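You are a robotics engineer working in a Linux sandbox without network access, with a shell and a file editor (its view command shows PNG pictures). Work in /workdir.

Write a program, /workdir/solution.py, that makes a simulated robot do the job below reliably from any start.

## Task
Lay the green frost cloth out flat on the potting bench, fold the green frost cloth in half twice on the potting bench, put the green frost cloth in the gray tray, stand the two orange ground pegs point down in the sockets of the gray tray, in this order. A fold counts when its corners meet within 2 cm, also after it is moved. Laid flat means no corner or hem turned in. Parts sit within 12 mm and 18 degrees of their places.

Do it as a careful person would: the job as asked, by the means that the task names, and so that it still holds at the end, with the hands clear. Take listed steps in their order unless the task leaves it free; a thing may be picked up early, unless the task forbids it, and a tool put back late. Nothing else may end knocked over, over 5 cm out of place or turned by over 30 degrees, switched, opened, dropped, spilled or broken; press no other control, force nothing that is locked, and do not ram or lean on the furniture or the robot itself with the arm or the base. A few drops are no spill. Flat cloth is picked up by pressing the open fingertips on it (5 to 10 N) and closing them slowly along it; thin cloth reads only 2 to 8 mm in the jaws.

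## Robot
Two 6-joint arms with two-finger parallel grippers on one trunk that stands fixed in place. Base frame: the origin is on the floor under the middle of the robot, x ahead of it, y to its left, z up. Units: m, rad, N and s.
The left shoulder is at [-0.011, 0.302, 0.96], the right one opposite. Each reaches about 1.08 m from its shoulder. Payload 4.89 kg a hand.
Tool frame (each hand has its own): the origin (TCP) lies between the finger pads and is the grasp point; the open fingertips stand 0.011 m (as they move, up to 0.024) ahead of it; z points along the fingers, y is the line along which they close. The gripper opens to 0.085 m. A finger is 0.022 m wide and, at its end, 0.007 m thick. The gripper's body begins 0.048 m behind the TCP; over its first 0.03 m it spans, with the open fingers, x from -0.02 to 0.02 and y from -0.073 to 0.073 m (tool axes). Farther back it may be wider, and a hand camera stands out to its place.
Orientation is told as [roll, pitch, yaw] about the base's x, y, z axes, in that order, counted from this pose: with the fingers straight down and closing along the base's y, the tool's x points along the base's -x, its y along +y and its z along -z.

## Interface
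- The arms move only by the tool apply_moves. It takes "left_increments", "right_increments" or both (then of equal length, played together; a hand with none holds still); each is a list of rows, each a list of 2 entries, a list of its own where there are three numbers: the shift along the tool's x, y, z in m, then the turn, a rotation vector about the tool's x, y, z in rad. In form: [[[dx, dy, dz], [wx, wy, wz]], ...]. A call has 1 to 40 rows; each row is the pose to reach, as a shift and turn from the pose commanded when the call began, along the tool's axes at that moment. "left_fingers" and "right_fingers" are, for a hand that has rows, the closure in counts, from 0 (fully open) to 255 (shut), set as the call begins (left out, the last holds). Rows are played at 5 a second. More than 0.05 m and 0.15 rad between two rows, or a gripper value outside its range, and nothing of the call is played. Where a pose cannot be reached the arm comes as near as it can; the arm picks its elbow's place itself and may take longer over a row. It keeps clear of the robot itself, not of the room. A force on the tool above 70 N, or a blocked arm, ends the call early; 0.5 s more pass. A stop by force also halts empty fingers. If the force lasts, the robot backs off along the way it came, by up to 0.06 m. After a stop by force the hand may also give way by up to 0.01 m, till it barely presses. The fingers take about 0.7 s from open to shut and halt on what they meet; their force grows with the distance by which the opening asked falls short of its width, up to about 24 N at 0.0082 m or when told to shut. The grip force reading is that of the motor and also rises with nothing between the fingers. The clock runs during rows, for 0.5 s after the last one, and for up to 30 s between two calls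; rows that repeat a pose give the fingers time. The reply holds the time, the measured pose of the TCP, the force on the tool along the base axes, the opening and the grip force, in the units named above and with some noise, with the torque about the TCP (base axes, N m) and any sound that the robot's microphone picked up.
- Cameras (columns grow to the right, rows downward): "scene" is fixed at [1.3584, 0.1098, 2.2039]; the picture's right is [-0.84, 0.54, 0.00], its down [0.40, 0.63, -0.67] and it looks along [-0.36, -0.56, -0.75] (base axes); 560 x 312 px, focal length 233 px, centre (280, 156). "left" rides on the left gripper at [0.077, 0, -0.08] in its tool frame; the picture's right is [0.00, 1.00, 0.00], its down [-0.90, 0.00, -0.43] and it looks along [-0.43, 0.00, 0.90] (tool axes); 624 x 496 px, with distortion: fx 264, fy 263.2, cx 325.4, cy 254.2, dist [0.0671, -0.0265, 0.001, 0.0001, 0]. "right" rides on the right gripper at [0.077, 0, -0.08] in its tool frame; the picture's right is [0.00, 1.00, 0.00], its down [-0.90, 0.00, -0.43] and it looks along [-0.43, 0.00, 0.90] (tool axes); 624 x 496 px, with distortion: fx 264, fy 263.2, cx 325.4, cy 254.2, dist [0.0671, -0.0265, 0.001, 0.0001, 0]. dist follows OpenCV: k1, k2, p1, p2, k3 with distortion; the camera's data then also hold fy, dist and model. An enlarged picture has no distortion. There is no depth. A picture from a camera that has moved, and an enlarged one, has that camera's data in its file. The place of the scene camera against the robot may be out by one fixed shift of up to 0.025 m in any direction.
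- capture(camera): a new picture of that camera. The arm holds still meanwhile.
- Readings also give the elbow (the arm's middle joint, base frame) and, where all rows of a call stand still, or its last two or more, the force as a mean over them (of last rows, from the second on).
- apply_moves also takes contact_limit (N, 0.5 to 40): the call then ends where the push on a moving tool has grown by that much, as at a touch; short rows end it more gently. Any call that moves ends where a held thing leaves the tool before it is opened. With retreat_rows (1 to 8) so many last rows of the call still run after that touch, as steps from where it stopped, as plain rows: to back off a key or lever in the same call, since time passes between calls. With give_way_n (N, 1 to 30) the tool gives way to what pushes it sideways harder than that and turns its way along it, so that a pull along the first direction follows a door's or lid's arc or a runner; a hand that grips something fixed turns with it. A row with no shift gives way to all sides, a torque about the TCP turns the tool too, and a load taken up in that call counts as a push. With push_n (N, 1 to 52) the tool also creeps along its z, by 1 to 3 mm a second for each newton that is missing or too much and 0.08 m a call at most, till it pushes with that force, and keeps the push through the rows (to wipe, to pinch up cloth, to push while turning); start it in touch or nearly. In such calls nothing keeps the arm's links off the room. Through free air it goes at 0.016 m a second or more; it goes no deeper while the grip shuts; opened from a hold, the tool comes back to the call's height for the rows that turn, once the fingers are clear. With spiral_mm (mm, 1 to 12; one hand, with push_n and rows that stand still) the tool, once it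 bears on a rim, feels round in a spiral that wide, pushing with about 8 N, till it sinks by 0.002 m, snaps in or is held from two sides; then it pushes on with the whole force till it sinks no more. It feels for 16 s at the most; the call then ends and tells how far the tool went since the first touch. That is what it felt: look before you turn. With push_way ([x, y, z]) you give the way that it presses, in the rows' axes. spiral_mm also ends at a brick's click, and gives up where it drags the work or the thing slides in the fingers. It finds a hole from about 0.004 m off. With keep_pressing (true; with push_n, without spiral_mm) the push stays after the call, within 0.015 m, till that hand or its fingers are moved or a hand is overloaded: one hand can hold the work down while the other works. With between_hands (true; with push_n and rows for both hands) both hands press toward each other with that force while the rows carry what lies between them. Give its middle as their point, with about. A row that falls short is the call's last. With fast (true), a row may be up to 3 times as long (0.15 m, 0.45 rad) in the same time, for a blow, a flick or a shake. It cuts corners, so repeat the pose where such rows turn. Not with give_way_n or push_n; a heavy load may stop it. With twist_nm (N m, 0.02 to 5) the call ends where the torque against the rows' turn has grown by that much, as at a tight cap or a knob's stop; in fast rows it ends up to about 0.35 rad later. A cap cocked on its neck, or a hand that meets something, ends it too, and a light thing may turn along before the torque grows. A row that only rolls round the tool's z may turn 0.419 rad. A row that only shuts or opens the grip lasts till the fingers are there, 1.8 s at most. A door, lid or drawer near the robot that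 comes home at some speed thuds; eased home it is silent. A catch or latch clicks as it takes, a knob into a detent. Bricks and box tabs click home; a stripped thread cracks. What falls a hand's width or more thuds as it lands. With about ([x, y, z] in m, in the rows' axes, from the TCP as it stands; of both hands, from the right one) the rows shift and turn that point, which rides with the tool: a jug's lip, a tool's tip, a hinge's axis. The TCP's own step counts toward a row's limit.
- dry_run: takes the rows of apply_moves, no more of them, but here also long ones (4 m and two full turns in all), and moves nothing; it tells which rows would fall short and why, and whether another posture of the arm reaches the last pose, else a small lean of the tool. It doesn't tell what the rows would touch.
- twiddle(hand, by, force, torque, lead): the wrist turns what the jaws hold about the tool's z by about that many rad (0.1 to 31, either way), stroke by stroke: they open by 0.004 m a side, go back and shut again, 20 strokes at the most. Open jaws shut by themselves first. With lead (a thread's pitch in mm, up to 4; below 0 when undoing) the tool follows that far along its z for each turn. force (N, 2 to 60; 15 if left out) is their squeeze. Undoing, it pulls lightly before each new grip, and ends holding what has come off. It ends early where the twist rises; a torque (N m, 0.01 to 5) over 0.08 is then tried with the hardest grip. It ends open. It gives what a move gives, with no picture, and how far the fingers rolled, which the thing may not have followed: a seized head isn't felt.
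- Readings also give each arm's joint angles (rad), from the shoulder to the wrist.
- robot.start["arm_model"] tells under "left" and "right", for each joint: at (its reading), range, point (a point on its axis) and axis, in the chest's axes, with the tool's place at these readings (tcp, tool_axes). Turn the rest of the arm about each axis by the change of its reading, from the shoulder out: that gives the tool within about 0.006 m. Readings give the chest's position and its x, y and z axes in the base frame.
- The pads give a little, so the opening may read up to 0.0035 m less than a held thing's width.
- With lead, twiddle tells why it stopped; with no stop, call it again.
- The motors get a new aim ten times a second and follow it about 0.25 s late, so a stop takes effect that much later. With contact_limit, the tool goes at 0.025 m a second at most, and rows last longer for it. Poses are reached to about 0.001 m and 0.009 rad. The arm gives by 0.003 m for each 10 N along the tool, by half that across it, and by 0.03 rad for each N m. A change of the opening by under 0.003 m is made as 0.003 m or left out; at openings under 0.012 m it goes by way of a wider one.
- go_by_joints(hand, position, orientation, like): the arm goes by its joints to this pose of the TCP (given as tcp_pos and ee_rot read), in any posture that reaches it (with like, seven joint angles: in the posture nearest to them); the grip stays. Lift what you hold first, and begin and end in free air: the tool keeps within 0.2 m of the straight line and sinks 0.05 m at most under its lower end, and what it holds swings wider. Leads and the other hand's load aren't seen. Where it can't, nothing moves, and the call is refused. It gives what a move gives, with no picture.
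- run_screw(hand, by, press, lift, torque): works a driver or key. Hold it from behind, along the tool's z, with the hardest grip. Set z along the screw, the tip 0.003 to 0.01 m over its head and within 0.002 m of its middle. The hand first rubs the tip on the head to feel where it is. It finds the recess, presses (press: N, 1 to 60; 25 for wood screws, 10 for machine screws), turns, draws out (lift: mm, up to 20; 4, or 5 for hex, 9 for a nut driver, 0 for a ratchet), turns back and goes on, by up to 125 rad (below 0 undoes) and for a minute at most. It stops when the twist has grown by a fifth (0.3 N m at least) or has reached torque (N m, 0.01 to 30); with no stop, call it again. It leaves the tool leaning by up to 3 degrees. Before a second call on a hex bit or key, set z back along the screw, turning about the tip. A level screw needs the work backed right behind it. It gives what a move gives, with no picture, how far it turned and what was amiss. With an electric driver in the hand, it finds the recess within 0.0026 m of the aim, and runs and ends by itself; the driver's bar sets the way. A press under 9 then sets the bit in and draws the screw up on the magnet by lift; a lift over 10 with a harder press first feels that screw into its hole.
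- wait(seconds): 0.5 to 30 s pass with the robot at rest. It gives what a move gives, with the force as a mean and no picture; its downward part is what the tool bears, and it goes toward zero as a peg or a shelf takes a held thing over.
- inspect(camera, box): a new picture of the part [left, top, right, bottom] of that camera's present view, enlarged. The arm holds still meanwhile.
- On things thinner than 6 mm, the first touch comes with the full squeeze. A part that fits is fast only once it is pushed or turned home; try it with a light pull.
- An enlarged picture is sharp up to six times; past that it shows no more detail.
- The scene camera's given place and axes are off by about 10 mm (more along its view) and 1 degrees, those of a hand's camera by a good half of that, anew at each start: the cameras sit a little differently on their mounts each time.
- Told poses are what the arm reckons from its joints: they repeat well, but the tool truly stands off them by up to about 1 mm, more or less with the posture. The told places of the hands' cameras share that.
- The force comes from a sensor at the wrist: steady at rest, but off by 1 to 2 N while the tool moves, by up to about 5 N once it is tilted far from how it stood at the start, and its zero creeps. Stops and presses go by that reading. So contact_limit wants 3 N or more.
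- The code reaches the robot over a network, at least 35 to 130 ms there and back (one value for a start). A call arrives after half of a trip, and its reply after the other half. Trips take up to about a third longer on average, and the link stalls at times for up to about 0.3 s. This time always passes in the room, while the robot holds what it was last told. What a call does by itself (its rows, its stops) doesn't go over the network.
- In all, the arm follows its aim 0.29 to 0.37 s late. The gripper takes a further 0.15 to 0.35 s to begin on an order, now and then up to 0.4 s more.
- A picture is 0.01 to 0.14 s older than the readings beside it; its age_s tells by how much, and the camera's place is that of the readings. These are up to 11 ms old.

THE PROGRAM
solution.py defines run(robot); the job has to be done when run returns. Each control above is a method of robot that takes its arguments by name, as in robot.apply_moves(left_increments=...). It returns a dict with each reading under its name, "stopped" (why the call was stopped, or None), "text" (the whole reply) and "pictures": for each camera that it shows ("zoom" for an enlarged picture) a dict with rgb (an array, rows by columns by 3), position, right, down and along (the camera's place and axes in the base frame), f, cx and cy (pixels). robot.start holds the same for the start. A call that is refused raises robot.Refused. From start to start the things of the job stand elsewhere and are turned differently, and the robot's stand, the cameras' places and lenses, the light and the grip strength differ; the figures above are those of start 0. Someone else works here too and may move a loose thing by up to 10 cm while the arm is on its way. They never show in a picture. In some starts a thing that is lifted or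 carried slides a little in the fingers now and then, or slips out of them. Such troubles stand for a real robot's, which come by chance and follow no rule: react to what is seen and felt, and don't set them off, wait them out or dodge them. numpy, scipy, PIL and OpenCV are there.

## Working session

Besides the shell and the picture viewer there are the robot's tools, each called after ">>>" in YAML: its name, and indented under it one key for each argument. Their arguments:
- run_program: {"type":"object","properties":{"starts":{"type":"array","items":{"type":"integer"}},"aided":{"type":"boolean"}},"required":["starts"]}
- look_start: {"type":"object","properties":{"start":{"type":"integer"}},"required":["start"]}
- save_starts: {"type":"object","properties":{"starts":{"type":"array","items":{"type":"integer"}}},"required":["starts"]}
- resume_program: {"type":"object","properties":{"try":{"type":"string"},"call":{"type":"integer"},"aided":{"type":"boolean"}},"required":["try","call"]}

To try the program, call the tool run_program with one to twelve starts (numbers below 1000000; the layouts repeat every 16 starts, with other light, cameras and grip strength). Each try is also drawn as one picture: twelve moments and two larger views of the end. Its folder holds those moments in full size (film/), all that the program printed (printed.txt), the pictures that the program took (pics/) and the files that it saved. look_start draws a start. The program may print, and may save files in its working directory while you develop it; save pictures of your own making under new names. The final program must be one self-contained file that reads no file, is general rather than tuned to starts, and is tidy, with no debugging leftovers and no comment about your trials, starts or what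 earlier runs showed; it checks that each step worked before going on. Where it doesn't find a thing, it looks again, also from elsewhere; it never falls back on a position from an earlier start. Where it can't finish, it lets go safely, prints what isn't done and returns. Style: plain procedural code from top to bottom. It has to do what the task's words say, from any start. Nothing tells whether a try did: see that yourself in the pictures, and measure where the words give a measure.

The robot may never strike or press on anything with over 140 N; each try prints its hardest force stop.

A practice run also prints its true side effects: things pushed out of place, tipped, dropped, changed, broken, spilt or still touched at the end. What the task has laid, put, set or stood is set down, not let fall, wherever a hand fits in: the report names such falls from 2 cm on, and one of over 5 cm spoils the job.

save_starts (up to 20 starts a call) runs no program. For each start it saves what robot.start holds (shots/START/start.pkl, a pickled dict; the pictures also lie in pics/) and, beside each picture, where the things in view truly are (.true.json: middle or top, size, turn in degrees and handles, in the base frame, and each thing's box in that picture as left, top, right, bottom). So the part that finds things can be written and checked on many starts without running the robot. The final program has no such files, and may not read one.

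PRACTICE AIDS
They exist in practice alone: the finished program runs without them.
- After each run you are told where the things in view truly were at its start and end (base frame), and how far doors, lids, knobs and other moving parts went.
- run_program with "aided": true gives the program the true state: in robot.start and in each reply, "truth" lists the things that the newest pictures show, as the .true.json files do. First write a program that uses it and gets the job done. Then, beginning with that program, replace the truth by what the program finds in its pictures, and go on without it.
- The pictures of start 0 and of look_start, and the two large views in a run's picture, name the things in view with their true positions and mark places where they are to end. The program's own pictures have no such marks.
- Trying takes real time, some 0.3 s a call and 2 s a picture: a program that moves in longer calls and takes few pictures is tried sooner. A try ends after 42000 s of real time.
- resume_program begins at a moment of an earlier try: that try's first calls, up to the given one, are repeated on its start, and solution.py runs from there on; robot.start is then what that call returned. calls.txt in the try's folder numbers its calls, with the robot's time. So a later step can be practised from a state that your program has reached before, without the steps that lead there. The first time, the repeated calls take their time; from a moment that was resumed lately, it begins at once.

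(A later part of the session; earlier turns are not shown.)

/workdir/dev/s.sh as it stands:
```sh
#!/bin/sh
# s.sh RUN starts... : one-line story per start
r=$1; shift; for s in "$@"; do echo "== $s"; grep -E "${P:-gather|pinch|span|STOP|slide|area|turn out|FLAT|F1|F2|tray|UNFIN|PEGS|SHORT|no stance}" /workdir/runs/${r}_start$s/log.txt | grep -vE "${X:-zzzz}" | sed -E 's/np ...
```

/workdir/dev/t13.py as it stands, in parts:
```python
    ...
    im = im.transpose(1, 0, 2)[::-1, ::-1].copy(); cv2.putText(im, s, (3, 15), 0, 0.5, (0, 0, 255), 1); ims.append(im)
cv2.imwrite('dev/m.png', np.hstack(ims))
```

```bash
cd /workdir; ls -d runs/089_* | tr '\n' ' '; echo; P='pinch|span|STOP|slide|area|turn out|FLAT|UNFIN|SHORT|no stance' W=44 dev/s.sh 089 $(ls -d runs/089_* | sed 's/.*start//') | sed -E 's/gaps [^;]*;/;/g; s/sides [^;]*;/;/g' | cut -c1-1300
```

```text
runs/089_start16 runs/089_start17 runs/089_start19 runs/089_start21 runs/089_start23 runs/089_start24 runs/089_start25 runs/089_start26 runs/089_start27 runs/089_start29 runs/089_start30 runs/089_start31 
== 16
;43 A.19;51 R .25 k2 64;110 A.24;118 R .2 k3 37;178 L .2 k1 27;198 SPAN 0.553;220 R .2 k2 22;232 SPAN 0.417;252 A.59;261 R .2 k3 26;270 L .2 k0 18;282 SPAN 0.409;301 A.80 ;11 T 0.84;309 plough;312 A.80 ;9 T 0.84;320 slide;324 A.94 ;14 T 0.96;334 slide;337 A.96 ;12 T 0.97;346 plough;348 A.96 ;8 T 0.97;357 slide;360 A.98 ;8 T 0.99;360 FLAT ;368 slide;384 R 0.0 .28 k3 167;398 L 0.0 .28 k1 164;421 FOLD ;447 R .2 k0 162;453 SPAN 0.143;480 FOLD ;532 TRAY ;550 (R hand): lost;550 R 0.0 k3 56;565 L 0.0 k3 52;584 R .11 k3 74;598 L .31 k1 58;619 A.13;628 R .28 k1 62;663 no stance L None;673 A.19;681 R .39 k1 38;708 L .2 k2 36;730 SPAN 0.530;755 R .31 k1 23;768 SPAN 0.433;787 A.61;795 R .11 k0 25;805 R .2 k0 14;815 L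 .2 k3 26;830 SPAN 0.430;842 UNFINISHED the cloth does not lie flat
== 17
;45 A.27;65 R .24 k3 25 6 7 9 7 8;94 L .2 k1 26;113 SPAN 0.587;148 R .28 k2 42 6 6 7 4 0;160 SPAN 0.430;178 A.33;202 R .24 k2 25 9 7 10 8 2;213 L 0.0 k0 42;223 (L hand): lost;223 L 0.0 k0 41;247 L .32 k0 28 7 10 9 9 9;265 SPAN 0.438;284 A.44;308 R .2 k2 2 7 8 11 8 12;339 L 0.0 k0 47;349 L 0.0 k0 47;372 L .28 k0 27 7 9 9 8 8;398 SPAN 0.586;431 R .28 k3 65 8 5 12 8 11;455 R .24 k1 24 6 7 9 7 4;470 SPAN 0.327;506 L .2 k3 25;526 SPAN 0.581;564 R .16 k2 43 9 9 9 8 11;586 R .12 k2 43 8 11 9 9 6;604 R .08 k2 42 3 4 7 5 6;630 R .32 k2 46 8 11 10 7 10;642 SPAN 0.291;676 L .24 k0 24;694 SPAN 0.396;727 R .24 k1 24 6 7 8 8 6;741 SPAN 0.342;777 L .2 k2 36;797 SPAN 0.514;832 R .16 k0 24 6 7 8 11 9;854 R .16 k0 13 4 7 7 2 20;873 SPAN 0.481;908 R .2 k1 5 6 7 8 8 7;925 SPAN 0.532;925 UNFINISHED the cloth does not lie flat
== 19
;43 A.22;52 R .28 k0 43;80 L .21 k2 9;100 SPAN 0.513;123 R .16 k1 13;133 R .21 k1 4;146 SPAN 0.404;165 A.81 ;40 T 0.81;182 R .16 k0 22 7 9 8 8 7;204 R .21 k0 8 7 9 8 7 8;214 L .23 k3 34;226 SPAN 0.427;246 A.99 ;16 T 0.99;254 slide;258 area 1.00 ;15 T 1.0;270 plough;274 area 1.00 ;5 T 1.0;274 FLAT ;287 R 0.0 .23 k1 168;302 L 0.0 .23 k3 159;326 FOLD ;356 R .21 k3 153;362 SPAN 0.149;390 FOLD ;437 TRAY ;456 R .23 k3 40;463 (R hand): lost;470 A.09;481 R .23 k2 41;525 L .37 k1 29;528 SHORT {'L': (([-0.11,-0.29,0.08]),([-0.;529 (R hand): FORCE;531 SHORT {'L': (([-0.11,-0.3 ,0.08]),([-0.;582 L .16 k1 49;593 L .23 k1 35;608 SPAN 0.240;632 R .37 k0 48;644 R .28 k0 40;659 SPAN 0.317;694 L .16 k2 21;704 L .21 k2 6;719 SPAN 0.484;742 R .37 k1 26;754 SPAN 0.340;805 UNFINISHED the cloth does not lie flat
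== 21
;45 A.18;54 R .25 k2 67;84 L 0.0 k1 47;95 L .32 k1 19;108 SPAN 0.403;132 R .2 k3 24;148 SPAN 0.506;171 R .15 k2 22;182 R .2 k2 8;192 SPAN 0.381;213 A.51;222 R .25 k3 17;233 L .25 k1 35;245 SPAN 0.353;287 L .15 k1 15;297 L .2 k1 13;321 SPAN 0.596;356 A.19;364 R 0.0 k2 50;378 R .32 k2 48;404 (L hand): lost;404 L 0.0 k3 18;415 L .2 k3 25;428 SPAN 0.279;453 R .2 k1 19;476 SPAN 0.538;499 R .15 k0 23;509 R .2 k0 8;519 SPAN 0.401;538 A.73;548 slide;552 A.77;561 R .25 k1 17;571 L .15 k2 14;582 L .2 k2 19;594 SPAN 0.433;614 A.98 ;15 T 0.97;626 plough;629 area 1.00 ;8 T 1.0;629 FLAT ;643 R 0.0 .25 k1 164;658 L 0.0 .27 k2 172;682 FOLD ;714 R .27 k2 166;720 SPAN 0.150;750 FOLD ;797 TRAY sides [149. 242. 229. 179.] gaps [
== 23
;43 A.22;53 R .2 k3 24;84 L .2 k1 24;106 SPAN 0.569;130 R .16 k2 22;140 R .2 k2 7;151 SPAN 0.414;170 A.77;196 R .29 k3 13 8 9 9 8 10;206 L .16 k0 15;218 L .2 k0 8;228 SPAN 0.409;248 A.98 ;13 T 0.99;259 plough;262 A.98 ;13 T 0.99;271 plough;274 A.98 ;12 T 0.99;274 FLAT ;288 R 0.0 .23 k3 163;303 L 0.0 .23 k1 165;328 FOLD ;360 (R hand): lost;360 R 0.0 k0 168;372 (R hand): lost;372 R 0.0 k0 165;385 R .32 k0 152;391 SPAN 0.136;420 FOLD ;467 TRAY ;486 R .2 k0 50;553 A.28;576 R .2 k2 8 7 8 7 6 8;609 L .2 k0 25;634 SPAN 0.581;665 R .2 k3 23 5 6 6 5 7;678 SPAN 0.408;698 A.78;718 R .16 k2 16 8 9 10 6 6;742 R .2 k2 5 7 9 6 9 6;753 L .23 k1 12;764 SPAN 0.408;785 A.98 ;13 T 0.99;794 plough;797 A.99 ;13 T 1.0;797 FLAT ;808 R 0.0 .23 k3 163;820 L 0.0 .23 k1 165;844 FOLD ;874 R .23 k1 160;881 SPAN 0.150;910 FOLD ;957 TRAY sides [225. 189. 227. 191.] gaps [
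== 24
;43 A.21;52 R .19 k3 24;110 L .19 k1 24;132 SPAN 0.576;155 R .16 k2 22;166 R .19 k2 4;178 SPAN 0.411;196 A.78;223 R .29 k3 13 8 10 7 6 8;252 L .08 k0 39 8 10 6 6 6;278 L .16 k0 19 9 9 10 7 7;301 L .24 k0 14 7 9 6 6 5;314 SPAN 0.426;334 A.99 ;12 T 0.99;342 plough;345 area 1.00 ;8 T 1.0;345 FLAT ;359 R 0.0 .24 k3 165;371 L 0.0 .24 k1 164;395 FOLD ;426 R .24 k0 162;432 SPAN 0.149;458 SHORT the arm would meet the ro;460 FOLD ;505 TRAY ;524 R .29 k0 47;560 L .16 k2 6;571 L .19 k2 3;588 SPAN 0.541;612 R .16 k1 13;623 R .16 k1 5;636 SPAN 0.406;655 A.76;679 R .16 k0 23 8 10 8 8 13;701 R .19 k0 6 8 9 9 8 4;711 L .24 k3 82;722 SPAN 0.330;763 L .16 k2 22;774 L .16 k2 13;799 SPAN 0.586;823 R .16 k1 13;833 R .16 k1 13;846 SPAN 0.415;858 UNFINISHED the cloth does not lie flat
== 25
;46 A.21;64 R .24 k3 44 8 8 13 8 7;94 L .2 k1 40;115 SPAN 0.523;155 R .16 k2 22 6 7 7 7 9;178 R .16 k2 5 5 7 6 7 7;190 SPAN 0.413;208 A.44;236 R .24 k3 24 8 9 9 6 5;245 L .2 k0 24;258 SPAN 0.414;278 A.73;287 plough;289 A.73;298 plough;300 A.73;310 slide;313 A.86 ;5 T 0.9;323 slide;327 A.98 ;7 T 0.98;337 slide;340 A.98 ;5 T 0.97;340 FLAT ;348 slide;359 slide;370 slide;381 slide;392 slide;403 slide;408 A.98 ;6 T 0.98;408 FLAT ;415 (R hand): FORCE;418 slide;428 (R hand): FORCE;430 slide;447 (R hand): FORCE;455 R 0.0 .28 k3 168 4 2 2 0 2;465 L 0.0 .2 k1 165;488 FOLD ;531 R .28 k0 164 6 8 8 9 9;537 SPAN 0.153;564 FOLD ;618 SHORT joint;3 at its end (1 is ;634 L .2 k0 37;656 A.18;679 R .36 k3 53 7 7 7 7 7;704 L .16 k1 32;714 L .16 k1 29;738 SPAN 0.399;777 R .24 k0 28 10 13 9 11 6;789 SPAN 0.329;827 L .24 k2 28;844 SPAN 0.497;885 R .28 k3 62 6 7 7 7 7;899 SPAN 0.323;899 UNFINISHED the cloth does not lie flat
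== 26
;41 A.26;55 R .23 k0 40;82 L 0.0 k2 38;92 L .17 k2 21;102 L .2 k2 11;121 SPAN 0.491;143 R .2 k3 40;156 SPAN 0.350;210 L .23 k3 23 7 8 8 8 8;228 SPAN 0.566;251 R .13 k0 23;261 R .2 k0 11;273 SPAN 0.411;291 A.75;314 R .2 k1 25 8 9 6 8 5;334 L .17 k2 21 7 9 8 8 7;356 L .26 k2 11 8 9 9 8 8;367 SPAN 0.424;386 area 1.01 ;7 T 1.0;386 FLAT ;399 R 0.0 .26 k1 157;413 L 0.0 .2 k3 166;436 FOLD ;469 R .23 k2 150;474 SPAN 0.141;498 SHORT the arm would meet the ro;501 FOLD ;544 TRAY ;563 R .43 k2 55;595 L .17 k1 10;605 L .23 k1 4;617 SPAN 0.383;656 R .26 k3 103 7 10 8 10 8;669 SPAN 0.443;687 A.38;696 R .26 k2 49;705 L .2 k1 14;718 SPAN 0.421;738 A.86 ;9 T 0.85;763 R .23 k3 25 7 10 6 6 5;782 L .13 k0 24 8 10 6 8 8;802 L .26 k0 13 7 9 9 8 7;815 SPAN 0.429;828 UNFINISHED the cloth does not lie flat
== 27
;8 (L hand): FORCE;43 A.17;64 R .2 k2 61 8 9 7 8 8;130 L .2 k0 28 8 8 8 8 11;146 SPAN 0.506;182 R .27 k3 25 8 18 6 6 4;202 R .24 k3 87 7 8 4 5 0;214 SPAN 0.459;232 A.37;256 R .24 k3 56 8 11 10 8 7;302 L .2 k1 24 6 9 9 8 7;322 SPAN 0.529;355 A.22;373 R .24 k0 62 7 9 9 7 9;431 L .15 k0 23 8 9 8 9 10;453 L .24 k0 25 7 9 9 7 6;472 SPAN 0.470;503 R .2 k3 22 6 6 7 7 8;515 SPAN 0.425;534 A.82 ;20 T 0.83;556 R .2 k2 25 10 4 5 10 2;575 L .2 k1 23 8 9 8 10 6;588 SPAN 0.425;607 A.98 ;10 T 1.0;616 plough;618 A.98 ;10 T 1.0;618 FLAT ;640 R 0.0 .27 k3 165 12 8 9 9 4;664 L 0.0 .32 k1 164 7 10 7 10 7;690 FOLD ;732 R .32 k1 154 7 10 6 6 8;738 SPAN 0.153;763 SHORT the arm would meet the ro;765 FOLD ;808 TRAY ;842 slide;850 SHORT the arm would meet the ro;908 (L hand): FORCE;921 (L hand): FORCE;934 (L hand): FORCE;948 (L hand): FORCE;961 SHORT {'L': (([-0.22,0.07,0.1 ]),([-0.2;974 (L hand): FORCE;987 (L hand): FORCE;1000 (L hand): FORCE;1013 (L hand): FORCE;1017 UNFINISHED the pegs do not both stand 
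== 29
;44 A.17;53 R .12 k2 22;63 R .2 k2 4;90 L .16 k0 9;101 L .2 k0 7;118 SPAN 0.445;141 R .2 k1 24;153 SPAN 0.327;193 L .16 k3 16;203 L .16 k3 14;224 SPAN 0.592;247 R .16 k2 22;258 R .2 k2 7;269 SPAN 0.349;344 A.36;353 R .16 k0 15;364 R .16 k0 3;394 L .12 k2 25;404 L .2 k2 9;423 SPAN 0.560;447 R .2 k1 13;459 SPAN 0.406;479 A.82 ;36 T 0.82;501 R .16 k0 22 6 9 6 8 8;528 R .2 k0 5 7 8 8 8 7;538 L .16 k3 15;549 L .16 k3 13;564 SPAN 0.437;584 A.98 ;7 T 0.99;584 FLAT ;597 (R hand): lost;597 R 0.0 0.0 k1 161;600 A.96 ;18 T 0.97;608 slide;612 A.97 ;9 T 0.98;612 FLAT ;625 R 0.0 .24 k1 163;638 L 0.0 .24 k2 170;662 FOLD ;692 R .24 k3 166;699 SPAN 0.150;727 FOLD ;774 TRAY sides [199. 205. 232. 190.] gaps [
== 30
;43 A.16;57 R .19 k3 68;88 L .19 k1 24;108 SPAN 0.507;131 R .16 k2 21;142 R .19 k2 6;153 SPAN 0.413;172 A.75;181 R .19 k3 23;191 L .16 k0 23;202 L .16 k0 14;214 SPAN 0.426;234 A.98 ;10 T 0.98;245 plough;248 A.99 ;9 T 0.99;248 FLAT ;259 R 0.0 .26 k3 168;271 L 0.0 .26 k1 160;295 FOLD ;324 R .16 k0 160;336 R .16 k0 159;343 SPAN 0.146;371 FOLD ;416 TRAY ;432 R .19 k0 42;469 L .16 k2 22;480 L .16 k2 13;498 SPAN 0.531;522 R .16 k1 13;532 R .16 k1 9;545 SPAN 0.418;565 A.70;574 R .16 k0 20;585 R .19 k0 2;596 L .26 k3 25;607 SPAN 0.413;628 A.99 ;9 T 1.0;628 FLAT ;639 R 0.0 .26 k1 166;654 L 0.0 .29 k3 152;678 FOLD ;719 A.16;728 R .19 k2 8;760 L .06 k0 26;770 L .26 k0 6;790 SPAN 0.515;814 R .26 k3 57;825 SPAN 0.259;825 UNFINISHED the cloth does not lie flat
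== 31
;42 A.21;50 R .2 k3 25;81 L .15 k1 20;91 L .15 k1 16;114 SPAN 0.595;144 R .15 k2 23 6 6 7 8 9;166 R .2 k2 9 6 6 6 5 8;178 SPAN 0.432;196 A.80;217 R .27 k3 13 8 11 7 6 6;240 L .2 k0 23 8 10 10 6 5;254 (L hand): lost;254 SPAN 0.440;292 L 0.0 k1 29;302 L .2 k1 20;320 SPAN 0.563;350 (R hand): lost;350 R 0.0 k2 34 6 7 8 10 8;374 R .27 k2 16 7 11 10 9 10;385 SPAN 0.363;432 L .15 k0 21 8 8 8 9 8;456 L .15 k0 16 6 9 6 5 6;468 SPAN 0.468;498 R .2 k3 18 6 5 6 7 7;510 SPAN 0.414;529 A.80 ;12 T 0.81;550 R .15 k2 23 9 11 6 7 8;569 R .2 k2 22 7 10 6 6 4;587 L .2 k1 25 7 9 6 8 8;599 SPAN 0.425;618 area 1.00 ;12 T 1.0;627 plough;630 area 1.00 ;12 T 1.0;630 FLAT ;643 R 0.0 .25 k3 164;657 L 0.0 .27 k1 166;680 FOLD ;709 R .25 k1 154;715 SPAN 0.147;738 SHORT the arm would meet the ro;741 FOLD ;784 TRAY sides [316. 134. 157. 304.] gaps [
```

```bash
cd /workdir; for r in 089 091; do for d in runs/${r}_start*; do echo "== ${d#runs/}"; grep -E "scoop|before|^ *[0-9]+ (F2|tray|VERDICT|look)" $d/log.txt | sed -E 's/ d \[.*//; s/ +/ /g; s/scoop (left|right) \[[^]]*\] beyond/S/; s/before K//; s/scooped/=>/; s/^ ?[0-9]+ //' | awk '/^tray/{if(p==$0)next} {p=$0; print}' | tr '\n' ' ' | sed -E 's/ (S |look|F2|tray)/\n \1/g'; echo; done; done > /tmp/sc.txt; wc /tmp/sc.txt; sed -n '/091_start32/,$p' /tmp/sc.txt | cut -c1-200
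```

```text
  172  1200 15167 /tmp/sc.txt
== 091_start32
S 0.015 0.9 0.0  [[-298,-217,-13],[-307,-216,-3],[-282,-669,3],[-284,-669,1]] => 0.0023 k0(-1,-0,-15) k1(1,-1,-21)
 look 0.025 K [[-183,-250,163],[-180,-242,165],[-301,-272,-5],[-295,-274,-13]]
 F2 K [[-309,-276,-1],[-309,-267,-4],[-302,-271,-7],[-294,-274,-15]] max3 21 max2 17
 S 0.019 0.9 0.0  [[-309,-276,-1],[-309,-267,-4],[-302,-271,-7],[-294,-274,-15]] => 0.004 k0(3,-1,-25) k1(-3,-1,-29) k2(-6,0,-19) k3(-8,2,-14)
 tray K [[-113,85,23],[-118,91,21],[-112,89,20],[-115,92,18]] max3 9 max2 8 VERDICT True 
== 091_start33

== 091_start34
S 0.015 0.9 0.0  [[-301,-213,-3],[-287,-223,-15],[-278,-668,1],[-274,-657,18]] => 0.0017 k0(-2,0,-16) k1(-3,26,20)
 S 0.019 0.9 0.0  [[-307,-213,-3],[-289,-222,-15],[-278,-668,1],[-276,-655,18]] => 0.0017 k0(2,-0,-19) k1(-2,25,21)
 S 0.021 0.9 0.0  [[-308,-210,-7],[-289,-221,-16],[-278,-667,1],[-277,-652,18]] => 0.0017 k0(7,-1,-21) k1(-1,27,23)
 S 0.015 0.9 0.0  [[-281,-669,1],[-279,-661,12],[-298,-211,-10],[-286,-223,-14]] => 0.0017 k2(1,0,-17) k3(-7,24,25)
 S 0.019 0.9 0.0  [[-281,-669,1],[-280,-660,12],[-303,-211,-12],[-288,-222,-15]] => 0.0021 k2(4,0,-21) k3(-5,24,25)
 look 0.056 K [[-311,-380,-21],[-295,-305,7],[-179,-244,165],[-89,-380,40]]
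 F2 K [[-313,-380,-19],[-296,-303,6],[-307,-306,7],[-129,-411,11]] max3 207 max2 207
 S 0.014 0.9 0.0  [[-298,-213,-9],[-283,-219,-17],[-280,-666,2],[-276,-663,12]] => 0.0017 k0(0,0,-18) k1(-12,27,24)
 S 0.018 0.9 0.0  [[-304,-212,-8],[-283,-217,-17],[-280,-666,2],[-279,-660,12]] => 0.0017 k0(3,-0,-21) k1(-10,28,23)
 S 0.021 0.9 0.0  [[-305,-210,-13],[-285,-216,-18],[-280,-665,2],[-280,-657,12]] => 0.0017 k0(8,0,-22) k1(-9,28,25) 
== 091_start35
S 0.014 0.9 0.0  [[-282,-674,1],[-284,-667,1],[-304,-212,-7],[-305,-217,-3]] => 0.0023 k2(0,1,-15) k3(3,-0,-15)
 look 0.041 K [[-304,-288,-9],[-300,-295,-11],[-184,-248,161],[-180,-243,158]]
 F2 K [[-304,-288,-8],[-301,-295,-10],[-304,-287,3],[-306,-286,1]] max3 16 max2 9
 S 0.014 0.9 0.0  [[-304,-288,-8],[-301,-295,-10],[-304,-287,3],[-306,-286,1]] => 0.0037 k0(-2,2,-21) k1(3,2,-2) k2(-4,-0,-24) k3(-3,0,-23)
 S 0.020 0.9 0.0  [[-306,-280,-13],[-302,-291,-12],[-310,-278,-2],[-311,-278,-5]] => 0.0037 k0(2,1,-23) k1(7,1,-1) k2(-1,-1,-27) k3(1,0,-27)
 S 0.026 0.9 0.0  [[-308,-273,-20],[-304,-284,-17],[-312,-271,-10],[-314,-272,-13]] => 0.0039 k0(9,2,-26) k1(13,2,0) k2(4,-1,-31) k3(9,0,-30)
 tray K [[-121,82,32],[-101,70,18],[-117,83,48],[-122,80,46]] max3 36 max2 23 VERDICT False
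 tray K [[-121,82,32],[-101,70,18],[-117,83,48],[-122,80,46]] max3 36 max2 23
 S 0.016 0.9 0.0  [[-282,-671,1],[-280,-666,12],[-306,-213,-2],[-291,-224,-14]] => 0.0021 k2(2,-0,-20) k3(-1,12,6)
 look 0.052 K [[-315,-391,-27],[-296,-299,8],[-182,-245,164],[-132,-314,36]]
 F2 K [[-317,-391,-24],[-300,-296,2],[-311,-298,-1],[-158,-329,14]] max3 175 max2 171
 S 0.014 0.9 0.0  [[-299,-216,-12],[-299,-221,-9],[-282,-673,9],[-282,-666,7]] => 0.0023 k0(-0,1,-12) k1(5,-0,-14)
 look 0.043 K [[-185,-252,158],[-178,-243,155],[-305,-289,2],[-302,-299,0]]
 F2 K [[-302,-290,5],[-304,-288,4],[-305,-289,-2],[-302,-297,-4]] max3 12 max2 9
 S 0.012 0.9 0.0  [[-302,-290,5],[-304,-288,4],[-305,-289,-2],[-302,-297,-4]] => 0.0037 k0(-6,0,-20) k1(-6,1,-22) k2(-3,1,-18) k3(2,1,-1)
 S 0.018 0.9 0.0  [[-307,-280,1],[-310,-279,-2],[-307,-282,-10],[-304,-294,-9]] => 0.0037 k0(-3,-1,-23) k1(-1,0,-26) k2(2,1,-22) k3(8,2,-0)
 S 0.024 0.9 0.0  [[-311,-272,-6],[-314,-273,-9],[-309,-276,-17],[-306,-287,-15]] => 0.0037 k0(4,-1,-28) k1(8,1,-28) k2(9,1,-23) k3(10,25,1) 
== 091_start37
S 0.013 0.9 0.0  [[-302,-211,-7],[-288,-221,-15],[-282,-666,0],[-276,-660,12]] => 0.0016 k0(-4,1,-19) k1(-9,31,19)
 S 0.017 0.9 0.0  [[-305,-211,-13],[-293,-218,-18],[-282,-666,0],[-279,-657,12]] => 0.0035 k0(1,1,-24) k1(-1,1,3)
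 look -0.005 K [[-182,-245,165],[-185,-266,149],[-298,-239,-12],[-304,-248,1]]
 F2 K [[-306,-237,-2],[-296,-251,15],[-297,-239,-14],[-305,-247,-4]] max3 31 max2 17
 S 0.017 0.9 0.0  [[-306,-237,-2],[-296,-251,15],[-297,-239,-14],[-305,-247,-4]] => 0.0051 k0(-7,1,-27) k1(-5,-1,-7) k2(-7,3,-15) k3(-2,2,-22)
 tray K [[-115,84,23],[-98,76,33],[-112,84,17],[-115,80,21]] max3 23 max2 19 VERDICT True
 tray K [[-115,84,23],[-98,76,33],[-112,84,17],[-115,80,21]] max3 23 max2 19
 S 0.014 0.9 0.0  [[-282,-667,4],[-282,-663,2],[-297,-213,-17],[-300,-218,-13]] => 0.0024 k2(-1,2,-19) k3(2,0,-22)
 look 0.013 K [[-298,-274,-2],[-298,-258,3],[-184,-247,164],[-180,-240,162]]
 F2 K [[-299,-276,-3],[-300,-257,-3],[-312,-259,7],[-312,-255,1]] max3 25 max2 25
 S 0.022 0.9 0.0  [[-299,-276,-3],[-300,-257,-3],[-312,-259,7],[-312,-255,1]] => 0.004 k0(4,1,-6) k1(-7,2,-15) k2(0,0,-29) k3(-4,1,-32)
 tray K [[-108,78,19],[-113,98,19],[-115,94,28],[-117,97,28]] max3 23 max2 21 VERDICT True
 tray K [[-108,78,19],[-113,98,19],[-115,94,28],[-117,97,28]] max3 23 max2 21 
== 091_start39
S 0.014 0.9 0.0  [[-300,-215,-7],[-301,-226,10],[-283,-671,5],[-285,-668,5]] => 0.0026 k0(-2,-0,-15) k1(1,-1,-15)
 look 0.030 K [[-185,-249,164],[-180,-244,160],[-300,-274,-1],[-302,-283,-2]]
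 F2 K [[-305,-280,2],[-304,-276,-3],[-300,-274,-2],[-302,-282,-3]] max3 9 max2 8
 S 0.014 0.9 0.0  [[-305,-280,2],[-304,-276,-3],[-300,-274,-2],[-302,-282,-3]] => 0.0036 k0(-1,-2,-22) k1(-3,-1,-22) k2(-9,0,-19) k3(2,1,2)
 S 0.020 0.9 0.0  [[-308,-270,-5],[-305,-269,-11],[-302,-267,-9],[-300,-281,-9]] => 0.0036 k0(2,-2,-26) k1(1,-1,-27) k2(-4,0,-22) k3(3,1,5)
 S 0.024 0.9 0.0  [[-309,-264,-10],[-305,-263,-16],[-303,-261,-15],[-302,-276,-13]] => 0.004 k0(8,-2,-30) k1(8,0,-29) k2(2,1,-26) k3(6,2,4)
 tray K [[-119,78,32],[-122,72,23],[-121,78,19],[-102,59,19]] max3 29 max2 27 VERDICT True
 tray K [[-119,78,32],[-122,72,23],[-121,78,19],[-102,59,19]] max3 29 max2 27 
== 091_start40
S 0.015 0.9 0.0  [[-297,-214,-7],[-284,-221,-15],[-282,-670,1],[-281,-667,4]] => 0.002 k0(-2,1,-14) k1(-10,27,17)
 look 0.061 K [[-180,-248,162],[-111,-382,18],[-316,-387,-22],[-292,-304,2]]
 F2 K [[-304,-311,0],[-136,-381,13],[-317,-387,-20],[-292,-304,1]] max3 184 max2 182 
== 091_start41

== 091_start42
S 0.014 0.7 0.0  [[-286,-670,2],[-286,-667,1],[-305,-211,-8],[-307,-221,4]] => 0.0024 k2(1,0,-16) k3(5,-1,-17) 
== 091_start43
S 0.015 0.6 -0.4  [[-305,-259,-8],[-290,-264,-15],[-292,-708,1],[-267,-712,2]] => 0.0023 k0(9,-0,-17) k1(-7,0,8)
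 look 0.002 K [[-180,-243,158],[-190,-268,147],[-299,-252,-8],[-292,-243,-3]]
 F2 K [[-306,-244,-19],[-309,-261,10],[-299,-253,-11],[-293,-244,-5]] max3 34 max2 24
 S 0.024 0.6 -0.4  [[-306,-244,-19],[-309,-261,10],[-299,-253,-11],[-293,-244,-5]] => 0.0039 k0(14,2,-31) k1(2,-1,-11) k2(3,2,-10) k3(-6,2,-22)
 tray K [[-128,94,18],[-107,84,33],[-110,93,18],[-106,100,18]] max3 28 max2 23 VERDICT False
 tray K [[-128,94,18],[-107,84,33],[-110,93,18],[-106,100,18]] max3 28 max2 23 
== 091_start45
S 0.012 0.9 0.0  [[-300,-216,-7],[-284,-222,-16],[-282,-671,1],[-275,-664,15]] => 0.0016 k0(-1,-0,-18) k1(-14,29,16)
 S 0.016 0.9 0.0  [[-306,-216,-6],[-289,-216,-15],[-282,-670,1],[-275,-663,15]] => 0.0023 k0(4,-0,-22) k1(-6,0,-13)
 look 0.048 K [[-178,-238,162],[-187,-254,163],[-289,-291,1],[-282,-296,15]]
 F2 K [[-305,-289,-8],[-306,-303,9],[-290,-292,1],[-288,-290,2]] max3 23 max2 22
 S 0.017 0.9 0.0  [[-305,-289,-8],[-306,-303,9],[-290,-292,1],[-288,-290,2]] => 0.0032 k0(-1,0,-27) k1(4,-0,-19) k2(-13,1,-8) k3(-16,0,-10)
 S 0.023 0.9 0.0  [[-311,-283,-9],[-312,-295,11],[-295,-286,1],[-294,-284,2]] => 0.0036 k0(4,1,-29) k1(9,-1,-23) k2(-9,1,-9) k3(-10,1,-13)
 S 0.026 0.9 0.0  [[-309,-278,-22],[-316,-288,-6],[-298,-280,-7],[-298,-278,-6]] => 0.004 k0(6,1,-31) k1(13,-0,-29) k2(-5,1,-14) k3(-6,0,-19)
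 tray K [[-121,89,18],[-119,80,30],[-104,87,18],[-106,90,20]] max3 20 max2 17 VERDICT True
 tray K [[-121,89,18],[-119,80,30],[-104,87,18],[-106,90,20]] max3 20 max2 17
 S 0.015 0.9 0.0  [[-283,-211,1],[-294,-233,-29],[-281,-676,2],[-272,-657,19]] => 0.0 k0(-18,15,10) k1(5,34,34) 
== 091_start46
S 0.015 0.9 0.0  [[-300,-211,-6],[-299,-220,11],[-280,-665,3],[-282,-666,1]] => 0.0028 k0(-0,0,-14) k1(0,-1,-6)
 look 0.031 K [[-183,-251,161],[-181,-252,153],[-298,-275,0],[-292,-286,-15]]
 F2 K [[-304,-278,2],[-305,-275,-5],[-297,-275,-1],[-294,-286,-15]] max3 21 max2 16
 S 0.020 0.9 0.0  [[-304,-278,2],[-305,-275,-5],[-297,-275,-1],[-294,-286,-15]] => 0.004 k0(-1,-1,-23) k1(-2,0,-26) k2(-9,1,-16) k3(-1,1,-12)
 tray K [[-111,85,24],[-118,88,19],[-111,87,19],[-115,85,18]] max3 9 max2 8 VERDICT True
 tray K [[-111,85,24],[-118,88,19],[-111,87,19],[-115,85,18]] max3 9 max2 8
 S 0.015 0.9 0.0  [[-281,-665,2],[-283,-664,1],[-299,-207,-5],[-302,-217,8]] => 0.0028 k2(-4,1,-13) k3(3,-0,-16)
 look 0.035 K [[-300,-280,-2],[-294,-289,-14],[-186,-253,163],[-179,-244,159]]
 F2 K [[-300,-280,-2],[-295,-289,-13],[-307,-288,4],[-306,-282,-4]] max3 21 max2 13
 S 0.018 0.9 0.0  [[-300,-280,-2],[-295,-289,-13],[-307,-288,4],[-306,-282,-4]] => 0.0044 k0(-7,1,-20) k1(-4,1,-13) k2(3,-1,-21) k3(-2,-0,-26)
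 tray K [[-114,90,19],[-117,88,18],[-114,84,24],[-118,90,20]] max3 8 max2 7 VERDICT True 
```

```bash
cd /workdir; sed -n '1,/091_start32/p' /tmp/sc.txt | cut -c1-170
```

```text
== 089_start16
S 0.020 0.9 0.0  [[-303,-213,-16],[-308,-217,-2],[-282,-665,3],[-283,-665,1]] => 0.0025 k0(7,0,-18) k1(10,-1,-19)
 look 0.004 K [[-177,-246,161],[-172,-241,158],[-306,-288,-13],[-297,-251,-8]]
 F2 K [[-304,-254,-2],[-301,-248,0],[-308,-287,-9],[-297,-251,-8]] max3 41 max2 40
 S 0.019 0.9 0.0  [[-304,-254,-2],[-301,-248,0],[-308,-287,-9],[-297,-251,-8]] => 0.0031 k0(0,-1,-26) k1(-3,1,-20) k2(26,15,11) k3(-3,1,-13)
 tray K [[-103,90,23],[-100,92,22],[110,-117,39],[-105,83,18]] max3 297 max2 297 
== 089_start17

== 089_start19
S 0.021 0.9 0.0  [[-288,-673,1],[-286,-670,3],[-306,-217,-9],[-290,-222,-19]] => 0.0028 k2(4,-0,-24) k3(1,1,4)
 look 0.022 K [[-300,-270,-8],[-299,-269,-6],[-177,-238,163],[-184,-263,148]]
 F2 K [[-301,-270,-13],[-301,-269,-10],[-306,-266,-5],[-294,-285,18]] max3 35 max2 22
 S 0.017 0.9 0.0  [[-301,-270,-13],[-301,-269,-10],[-306,-266,-5],[-294,-285,18]] => 0.0044 k0(-1,1,-13) k1(-2,1,-16) k2(-2,-1,-25) k3(-1,-2,-15)
 tray K [[-106,92,18],[-108,90,19],[-109,94,21],[-96,82,36]] max3 23 max2 18 
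== 089_start21
S 0.020 0.9 0.0  [[-287,-671,8],[-288,-664,6],[-304,-210,-13],[-303,-220,-12]] => 0.0025 k2(3,1,-18) k3(8,-1,-18)
 look 0.026 K [[-305,-278,-6],[-299,-274,-2],[-181,-247,163],[-175,-241,158]]
 F2 K [[-305,-277,-8],[-300,-274,-4],[-306,-276,10],[-301,-271,11]] max3 20 max2 7
 S 0.019 0.9 0.0  [[-305,-277,-8],[-300,-274,-4],[-306,-276,10],[-301,-271,11]] => 0.0035 k0(4,1,-21) k1(-3,2,2) k2(1,-1,-22) k3(-8,-0,-21)
 tray K [[-103,91,19],[49,-53,19],[-98,90,24],[-94,97,26]] max3 210 max2 210 
== 089_start23
S 0.018 0.9 0.0  [[-306,-216,-11],[-309,-221,3],[-286,-670,7],[-286,-667,5]] => 0.0023 k0(3,1,-16) k1(4,-1,-18)
 look 0.020 K [[-182,-247,161],[-178,-241,160],[-302,-268,-2],[-303,-272,-4]]
 F2 K [[-308,-271,3],[-305,-264,-2],[-303,-268,-1],[-304,-271,-4]] max3 9 max2 8
 S 0.016 0.9 0.0  [[-308,-271,3],[-305,-264,-2],[-303,-268,-1],[-304,-271,-4]] => 0.0036 k0(2,-1,-22) k1(-3,-0,-25) k2(-4,1,-17) k3(-1,2,2)
 tray K [[-103,91,24],[-108,96,20],[-103,96,19],[-101,97,18]] max3 9 max2 7
 S 0.015 0.9 0.0  [[-304,-214,-8],[-305,-219,-10],[-286,-668,1],[-280,-661,13]] => 0.0023 k0(4,-1,-21) k1(2,-0,-6)
 look 0.033 K [[-180,-242,164],[-183,-256,154],[-302,-288,-10],[-295,-284,12]]
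 F2 K [[-309,-274,3],[-298,-286,6],[-303,-288,-9],[-300,-279,3]] max3 19 max2 16
 S 0.016 0.9 0.0  [[-309,-274,3],[-298,-286,6],[-303,-288,-9],[-300,-279,3]] => 0.004 k0(-2,-0,-26) k1(-2,-1,-12) k2(5,1,-8) k3(-9,0,-13)
 tray K [[-103,94,26],[-91,82,25],[-103,85,18],[-95,90,23]] max3 17 max2 17 
== 089_start24
S 0.018 0.9 0.0  [[-305,-215,-8],[-309,-221,3],[-289,-673,4],[-288,-668,2]] => 0.0024 k0(2,0,-15) k1(4,-1,-19)
 look 0.012 K [[-183,-250,160],[-179,-242,160],[-307,-284,-11],[-302,-260,-7]]
 F2 K [[-306,-265,-2],[-302,-258,-10],[-307,-284,-12],[-300,-260,-9]] max3 27 max2 26
 S 0.018 0.9 0.0  [[-306,-265,-2],[-302,-258,-10],[-307,-284,-12],[-300,-260,-9]] => 0.0029 k0(3,-1,-17) k1(-4,0,-22) k2(18,14,4) k3(-1,1,0)
 tray K [[-100,84,34],[-100,91,23],[-96,44,19],[-90,81,27]] max3 47 max2 47 
== 089_start25
S 0.020 0.9 0.0  [[-295,-212,-16],[-309,-213,-7],[-285,-665,5],[-288,-664,1]] => 0.0024 k0(-2,1,-16) k1(4,-0,-21)
 look 0.007 K [[-187,-251,163],[-180,-241,162],[-309,-258,-3],[-291,-253,-16]]
 F2 K [[-313,-264,6],[-311,-252,-2],[-305,-258,-11],[-291,-253,-16]] max3 33 max2 24
 S 0.019 0.9 0.0  [[-313,-264,6],[-311,-252,-2],[-305,-258,-11],[-291,-253,-16]] => 0.004 k0(11,-1,-18) k1(3,-0,-25) k2(4,0,-18) k3(-10,1,-13)
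 tray K [[-106,86,28],[-111,97,24],[-111,93,20],[-104,103,18]] max3 20 max2 17 
== 089_start26
S 0.017 0.8 0.0  [[-286,-671,5],[-289,-669,2],[-305,-217,-8],[-303,-230,7]] => 0.0023 k2(1,-0,-9) k3(6,-1,-13)
 look 0.008 K [[-305,-272,-10],[-293,-254,-14],[-186,-255,158],[-180,-245,156]]
 F2 K [[-313,-307,-28],[-299,-273,-21],[-300,-258,-5],[-296,-256,-12]] max3 56 max2 54
 S 0.023 0.9 0.0  [[-313,-307,-28],[-299,-273,-21],[-300,-258,-5],[-296,-256,-12]] => 0.0033 k0(46,17,8) k1(11,1,-14) k2(4,-2,-29) k3(-5,1,-23)
 tray K [[-120,28,19],[-114,78,19],[-112,88,22],[-110,92,19]] max3 65 max2 65 
== 089_start27
S 0.016 0.6 -0.4  [[-306,-256,-6],[-296,-255,-19],[-290,-706,1],[-288,-707,7]] => 0.0024 k0(13,-1,-12) k1(-6,0,10)
 look 0.019 K [[-174,-241,154],[-185,-268,146],[-297,-281,0],[-289,-264,6]]
 F2 K [[-312,-263,-12],[-308,-280,13],[-297,-299,-14],[-301,-283,-1]] max3 39 max2 39
 S 0.028 0.6 -0.4  [[-312,-263,-12],[-308,-280,13],[-297,-299,-14],[-301,-283,-1]] => 0.0024 k0(18,18,-11) k1(12,-1,-17) k2(8,1,34) k3(7,6,10)
 tray K [[-110,94,18],[-89,97,28],[-20,-137,15],[-20,-145,12]] max3 255 max2 255 
== 089_start29
S 0.020 0.9 0.0  [[-285,-665,1],[-281,-657,3],[-305,-210,-10],[-304,-211,-12]] => 0.0024 k2(5,-1,-21) k3(5,0,-15)
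 look 0.040 K [[-299,-289,-6],[-293,-290,-1],[-177,-239,160],[-181,-247,159]]
 F2 K [[-299,-289,-5],[-296,-289,-2],[-310,-285,0],[-307,-291,3]] max3 15 max2 15
 S 0.020 0.9 0.0  [[-299,-289,-5],[-296,-289,-2],[-310,-285,0],[-307,-291,3]] => 0.004 k0(-1,1,-9) k1(-4,1,-9) k2(3,1,-21) k3(6,-1,-18)
 tray K [[-100,91,18],[-95,90,20],[-108,93,19],[-104,87,22]] max3 13 max2 13 
== 089_start30
S 0.017 0.9 0.0  [[-301,-214,-14],[-307,-225,5],[-286,-668,3],[-290,-670,0]] => 0.0026 k0(1,1,-16) k1(4,0,-16)
 look 0.009 K [[-185,-249,161],[-181,-244,159],[-303,-290,-10],[-291,-254,-17]]
 F2 K [[-308,-261,-3],[-301,-252,-12],[-305,-290,-9],[-292,-255,-17]] max3 38 max2 38
 S 0.018 0.9 0.0  [[-308,-261,-3],[-301,-252,-12],[-305,-290,-9],[-292,-255,-17]] => 0.0032 k0(5,-1,-19) k1(-5,1,-23) k2(24,0,6) k3(-9,1,-11)
 tray K [[-106,87,23],[-109,96,19],[-95,26,20],[-105,95,18]] max3 71 max2 71
 S 0.016 0.9 0.0  [[-286,-674,1],[-285,-671,3],[-308,-218,-7],[-305,-227,-8]] => 0.0016 k2(5,-0,-19) k3(0,30,10) 
== 089_start31
S 0.019 0.9 0.0  [[-303,-215,-13],[-291,-218,-19],[-289,-668,1],[-283,-661,14]] => 0.0027 k0(8,0,-22) k1(3,2,3)
 look 0.039 K [[-174,-237,160],[-180,-261,147],[-297,-288,0],[-292,-294,14]]
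 F2 K [[-304,-278,4],[-293,-293,18],[-298,-289,-1],[-300,-288,2]] max3 23 max2 19
 S 0.014 0.9 0.0  [[-304,-278,4],[-293,-293,18],[-298,-289,-1],[-300,-288,2]] => 0.0032 k0(-3,1,-20) k1(-2,-1,-15) k2(-0,19,4) k3(0,1,-8)
 tray K [[-105,90,21],[-85,88,30],[-19,-168,1],[-100,80,18]] max3 273 max2 272 
== 091_start32
```

```bash
cd /workdir; cat dev/mock2.py; cat dev/mk.sh; cat dev/ed.py; grep -n "" runs/091_start39/calls.txt | awk -F'[ :]+' '1' | sed -n '1,3p'; grep -nE " (38[5-9]|39[0-9]|40[0-9])\.[0-9]" runs/091_start39/calls.txt | cut -c1-120 | head -30
```

```text
exec(open('/workdir/dev/mock.py').read().split("if __name__")[0])
snap = lambda h: {'rgb': 0}
oblique = boxed = dump = lambda *a, **k: None
D.v2 = 1
can_go = lambda *a: True
slide0 = slide
def slide(hand, start, shift):
    slide0(hand, start, shift); G.poly = np.array(G.poly) + shift; r.append(('slide', shift.round(3)))
import re
for n in map(int, sys.argv[1:]):
    begin(n); D.thick = 0; r = []
    pinch0 = globals().setdefault("pinch0", pinch); pinch = lambda h, hold, *a: (r.append((h[0], round(hold.yaw, 1), hold.tilt, hold.spot.round(2).tolist())), pinch0(h, hold, *a))[1]
    note = lambda *a: r.append(' '.join(map(str, a))) if re.search('no stance|unseen|scoop$' + '|by' * (len(sys.argv) < 4), str(a[0])) else None
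    G.poly = rect(-0.235, 0.139, -0.633, -0.18); line = overview(); G.bad = {}; G.spans = [0.425]; r.append(first_fold(line)); r = r[-1:]
    y = scooping_line(); G.poly = rect(S.brink - 0.023, S.brink + 0.164, y - LONG, y); G.spans = [0.16]; D.thick = 1; r.append(second_fold())
    y = min(y, -0.245); G.poly = rect(S.brink - 0.023, S.brink + 0.203, y - 0.187, y); r.append(into_tray()); G.poly = rect(-0.113, 0.113, -0.093, 0.093); r.append(lies_in_tray()); out_of_tray(); put_down("right")
    report(n, re.sub(r' +', ' ', str(r)))
#!/bin/sh
cd /workdir; cat dev/core.py dev/dbg.py $(for x in "$@"; do echo dev/$x.py; done) > solution.py; python3 -m py_compile solution.py
def path(f): return f if '/' in f else '/workdir/dev/%s.py' % f
def sub(f, a, b):
    s = open(path(f)).read(); assert s.count(a) == 1, (f, s.count(a), a[:60]); open(path(f), 'w').write(s.replace(a, b))
def cut(f, start, end, new):
    s = open(path(f)).read(); i = s.index(start); j = s.index(end, i) if end else len(s); open(path(f), 'w').write(s[:i] + new + s[j:])
1:1 2.1 s apply_moves
2:2 2.3 s capture
3:3 5.6 s apply_moves
200:200 387.8 s apply_moves
201:201 390.2 s apply_moves
202:202 390.3 s inspect
203:203 392.5 s apply_moves
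204:204 397.1 s apply_moves
205:205 397.2 s inspect
206:206 399.5 s apply_moves
207:207 399.6 s inspect
208:208 399.8 s dry_run
209:209 403.0 s apply_moves
210:210 405.9 s apply_moves
211:211 408.5 s apply_moves
212:212 409.8 s apply_moves
```

```bash
cd /workdir; sed -n '/^ *4[0-9][0-9] /,/^ *69[0-9] /p' runs/091_start42/log.txt | cut -c1-190 | head -60; ls runs/091_start42/*.jpg | sed 's/.*\///' | tr '\n' ' '; ls runs/091_start42/film
```

```text
  404 over open 0.36 [[-67,-492,1],[58,-670,22],[55,-289,4],[76,-232,10]]
  404 area 0.37
  412    pinch right 0.016 0.0016 k1 21 p4
  421    pinch right 0.015 0.0016 k1 19 p4
  431    pinch left 0.016 0.0027 k3 44 p4
  449 span 0.459 [(0.0027, 'k3 44', 90), (0.0016, 'k1 19', -90)] [0.1, 2.5, -1.2]
  449 hang open 0.2 [[-209,-507,161],[-170,-693,483],[-212,-277,359],[-174,-163,448]]
  459 away open 0.56 [[-168,-491,3],[121,-648,53],[28,-288,25],[106,-178,29]]
  470 over open 0.61 [[-168,-490,1],[157,-670,1],[12,-273,17],[154,-239,18]]
  470 area 0.62
  490    pinch right 0.016 0.002 k0 22 p4 8 7 8 8 8
  506   STOP stopped in row 4 (right hand): the held thing left the tool; the commanded pose is now the measured one
  515 tail (array([-0.261, -0.238]), np.float64(-0.9)) k0 352
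  520 over open 0.35 [[166,-422,1],[-148,-359,29],[-299,-336,-96],[-180,-282,1]]
  520 area 0.33
  528    pinch right 0.016 0.002 k0 24 p3
  550 tail (array([-0.228, -0.364]), np.float64(-2.6)) k0 25
  552 tail (array([-0.226, -0.353]), np.float64(-1.8)) k0 25
  580 tail (array([-0.219, -0.382]), np.float64(-1.5)) k0 24
  582 tail (array([-0.217, -0.366]), np.float64(-0.8)) k0 24
  592 over open 0.33 [[68,-738,9],[109,-484,1],[-217,-366,1],[-86,-482,1]]
  592 area 0.31
  595    no stance right [ 0.06712522 -0.74420606]
  598 over open 0.33 [[68,-738,9],[109,-484,1],[-217,-366,1],[-86,-482,1]]
  598 area 0.30
  606    pinch right 0.016 0.0012 k3 20 p4
  616    pinch right 0.015 0.0024 k3 13 p5
  632 tail (array([-0.128, -0.19 ]), np.float64(-2.0)) k3 13
  640    pinch left 0.016 0.0024 k0 27 p4
  651 span 0.368 [(0.0024, 'k0 27', 0), (0.0024, 'k3 13', 0)] [-1.0, 2.5, 0.1]
  651 hang open 0.15 [[-177,-211,470],[-178,-370,260],[-182,-608,331],[-168,-582,484]]
  664 over open 0.24 [[-278,-194,48],[-167,-364,23],[-197,-625,1],[-214,-559,26]]
  664 tips [(array([-0.164, -0.375]), np.float64(0.21), -4.0)]
  673    pinch right 0.016 0.002 k1 13 p5
  685 span 0.233 [(0.0024, 'k0 26', -162), (0.002, 'k1 14', -90)] [0.5, 2.1, -1.9]
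  685 hang open 0.09 [[-166,-213,472],[-170,-454,494],[-174,-555,106],[-218,-234,87]]
  708 tail (array([-0.236, -0.234]), np.float64(-2.5)) k1 13
  733    pinch left 0.016 0.0027 k3 27 p6 9 9 7 8 7
  752 span 0.467 [(0.0027, 'k3 30', 0), (0.0016, 'k1 13', 0)] [-0.3, 2.4, 0.5]
  752 hang open 0.27 [[-191,-500,206],[-183,-675,492],[-133,-411,250],[-181,-207,469]]
  764 over open 0.46 [[-88,-483,4],[-249,-647,9],[-50,-389,1],[-280,-195,46]]
  764 tips [(array([-0.087, -0.482]), np.float64(0.342), np.float64(-0.9)), (array([-0.049, -0.387]), np.float64(0.294), np.float64(0.7))]
  773    pinch right 0.016 0.0016 k0 17 p4
  783    pinch right 0.015 0.002 k0 7 p5
  796 span 0.387 [(0.0032, 'k3 32', -162), (0.002, 'k0 7', -90)] [0.2, 1.8, -1.4]
  796 hang open 0.12 [[-169,-611,491],[-169,-601,131],[-259,-173,168],[-164,-213,467]]
  804 away open 0.65 [[52,-572,112],[-179,-579,6],[-192,-245,2],[56,-203,84]]
  814 over open 0.66 [[95,-596,1],[-179,-579,6],[-192,-245,2],[87,-230,17]]
  814 area 0.66
  838    pinch right 0.016 0.0024 k1 18 p4 7 7 8 8 7
  858    pinch left 0.016 0.0027 k2 38 p5 8 8 7 7 7
  872 span 0.384 [(0.0024, 'k2 31', 90), (0.0024, 'k1 18', -90)] [-0.5, 2.4, -1.3]
  872 hang open 0.08 [[-170,-616,118],[-170,-594,478],[-153,-210,501],[-117,-257,142]]
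  880 away open 0.72 [[-232,-600,1],[51,-568,97],[75,-205,110],[-153,-243,14]]
  890 over open 0.75 [[-232,-600,1],[59,-586,14],[141,-215,2],[-153,-243,14]]
  890 area 0.74
  906    pinch right 0.016 0.0012 k0 23 p3 7 6 8 8 15
  936    pinch right 0.015 0.002 k0 7 p3 5 7 6 6 10
  956    pinch left 0.016 0.0032 k3 54 p5 7 8 9 8 7
  966 span 0.358 [(0.0032, 'k3 60', 90), (0.0016, 'k0 5', -90)] [-0.5, 1.3, -1.4]
01_over.jpg 02_close.jpg 03_tail.jpg 04_tail.jpg 05_tail.jpg 06_tail.jpg 07_tail.jpg 08_close.jpg 09_close.jpg 100_tail.jpg 101_tail.jpg 102_tail.jpg 103_tail.jpg 104_tail.jpg 105_close.jpg 106_hang.jpg 107_over.jpg 108_close.jpg 109_close.jpg 10_hang.jpg 110_hang.jpg 111_tail.jpg 112_tail.jpg 113_tail.jpg 114_tail.jpg 115_tail.jpg 116_tail.jpg 117_tail.jpg 118_tail.jpg 119_tail.jpg 11_over.jpg 120_tail.jpg 121_tail.jpg 122_tail.jpg 123_tail.jpg 124_tail.jpg 125_over.jpg 126_close.jpg 127_close.jpg 128_tail.jpg 129_tail.jpg 12_close.jpg 130_tail.jpg 131_tail.jpg 132_tail.jpg 133_close.jpg 134_hang.jpg 135_over.jpg 136_close.jpg 137_close.jpg 138_hang.jpg 139_away.jpg 13_hang.jpg 140_over.jpg 141_close.jpg 142_close.jpg 143_hang.jpg 144_away.jpg 145_over.jpg 146_hang.jpg 147_over.jpg 148_close.jpg 149_close.jpg 14_tail.jpg 150_close.jpg 151_close.jpg 152_kit.jpg 153_peg.jpg 154_hand.jpg 155_kit.jpg 156_peg.jpg 157_hand.jpg 158_kit.jpg 15_tail.jpg 16_tail.jpg 17_close.jpg 18_hang.jpg 19_over.jpg 20_close.jpg 21_close.jpg 22_hang.jpg 23_tail.jpg 24_tail.jpg 25_tail.jpg 26_tail.jpg 27_close.jpg 28_close.jpg 29_close.jpg 30_hang.jpg 31_over.jpg 32_close.jpg 33_hang.jpg 34_away.jpg 35_over.jpg 36_close.jpg 37_close.jpg 38_close.jpg 39_hang.jpg 40_away.jpg 41_over.jpg 42_close.jpg 43_tail.jpg 44_tail.jpg 45_tail.jpg 46_tail.jpg 47_tail.jpg 48_tail.jpg 49_tail.jpg 50_over.jpg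 51_close.jpg 52_tail.jpg 53_tail.jpg 54_tail.jpg 55_tail.jpg 56_tail.jpg 57_tail.jpg 58_tail.jpg 59_tail.jpg 60_tail.jpg 61_tail.jpg 62_tail.jpg 63_tail.jpg 64_tail.jpg 65_tail.jpg 66_tail.jpg 67_over.jpg 68_close.jpg 69_over.jpg 70_close.jpg 71_close.jpg 72_tail.jpg 73_tail.jpg 74_close.jpg 75_hang.jpg 76_over.jpg 77_close.jpg 78_hang.jpg 79_tail.jpg 80_tail.jpg 81_close.jpg 82_hang.jpg 83_over.jpg 84_close.jpg 85_close.jpg 86_hang.jpg 87_away.jpg 88_over.jpg 89_close.jpg 90_close.jpg 91_hang.jpg 92_away.jpg 93_over.jpg 94_close.jpg 95_close.jpg 96_close.jpg 97_hang.jpg 98_tail.jpg 99_tail.jpg 00_0s.png
01_46s.png
02_99s.png
03_143s.png
04_232s.png
05_360s.png
06_565s.png
07_738s.png
08_909s.png
09_1065s.png
10_1314s.png
11_1538s.png
```

```bash
cd /workdir; python3 - <<'P'
import cv2, glob, numpy as np
d='runs/091_start42/'
fs=sorted(glob.glob(d+'*_over.jpg'), key=lambda f:int(f.split('/')[-1].split('_')[0]))
ims=[]
for f in fs:
    im=cv2.imread(f); im=cv2.resize(im,(im.shape[1]*230//im.shape[0],230),interpolation=cv2.INTER_AREA); cv2.putText(im,f.split('/')[-1],(3,13),0,0.45,(0,255,255),1); ims.append(im)
W=ims[0].shape[1]; ims=[cv2.resize(i,(W,230)) for i in ims]
while len(ims)%5: ims.append(ims[0]*0)
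cv2.imwrite('dev/m.png',np.vstack([np.hstack(ims[i:i+5]) for i in range(0,len(ims),5)]))
P
```

```text
(no output)
```

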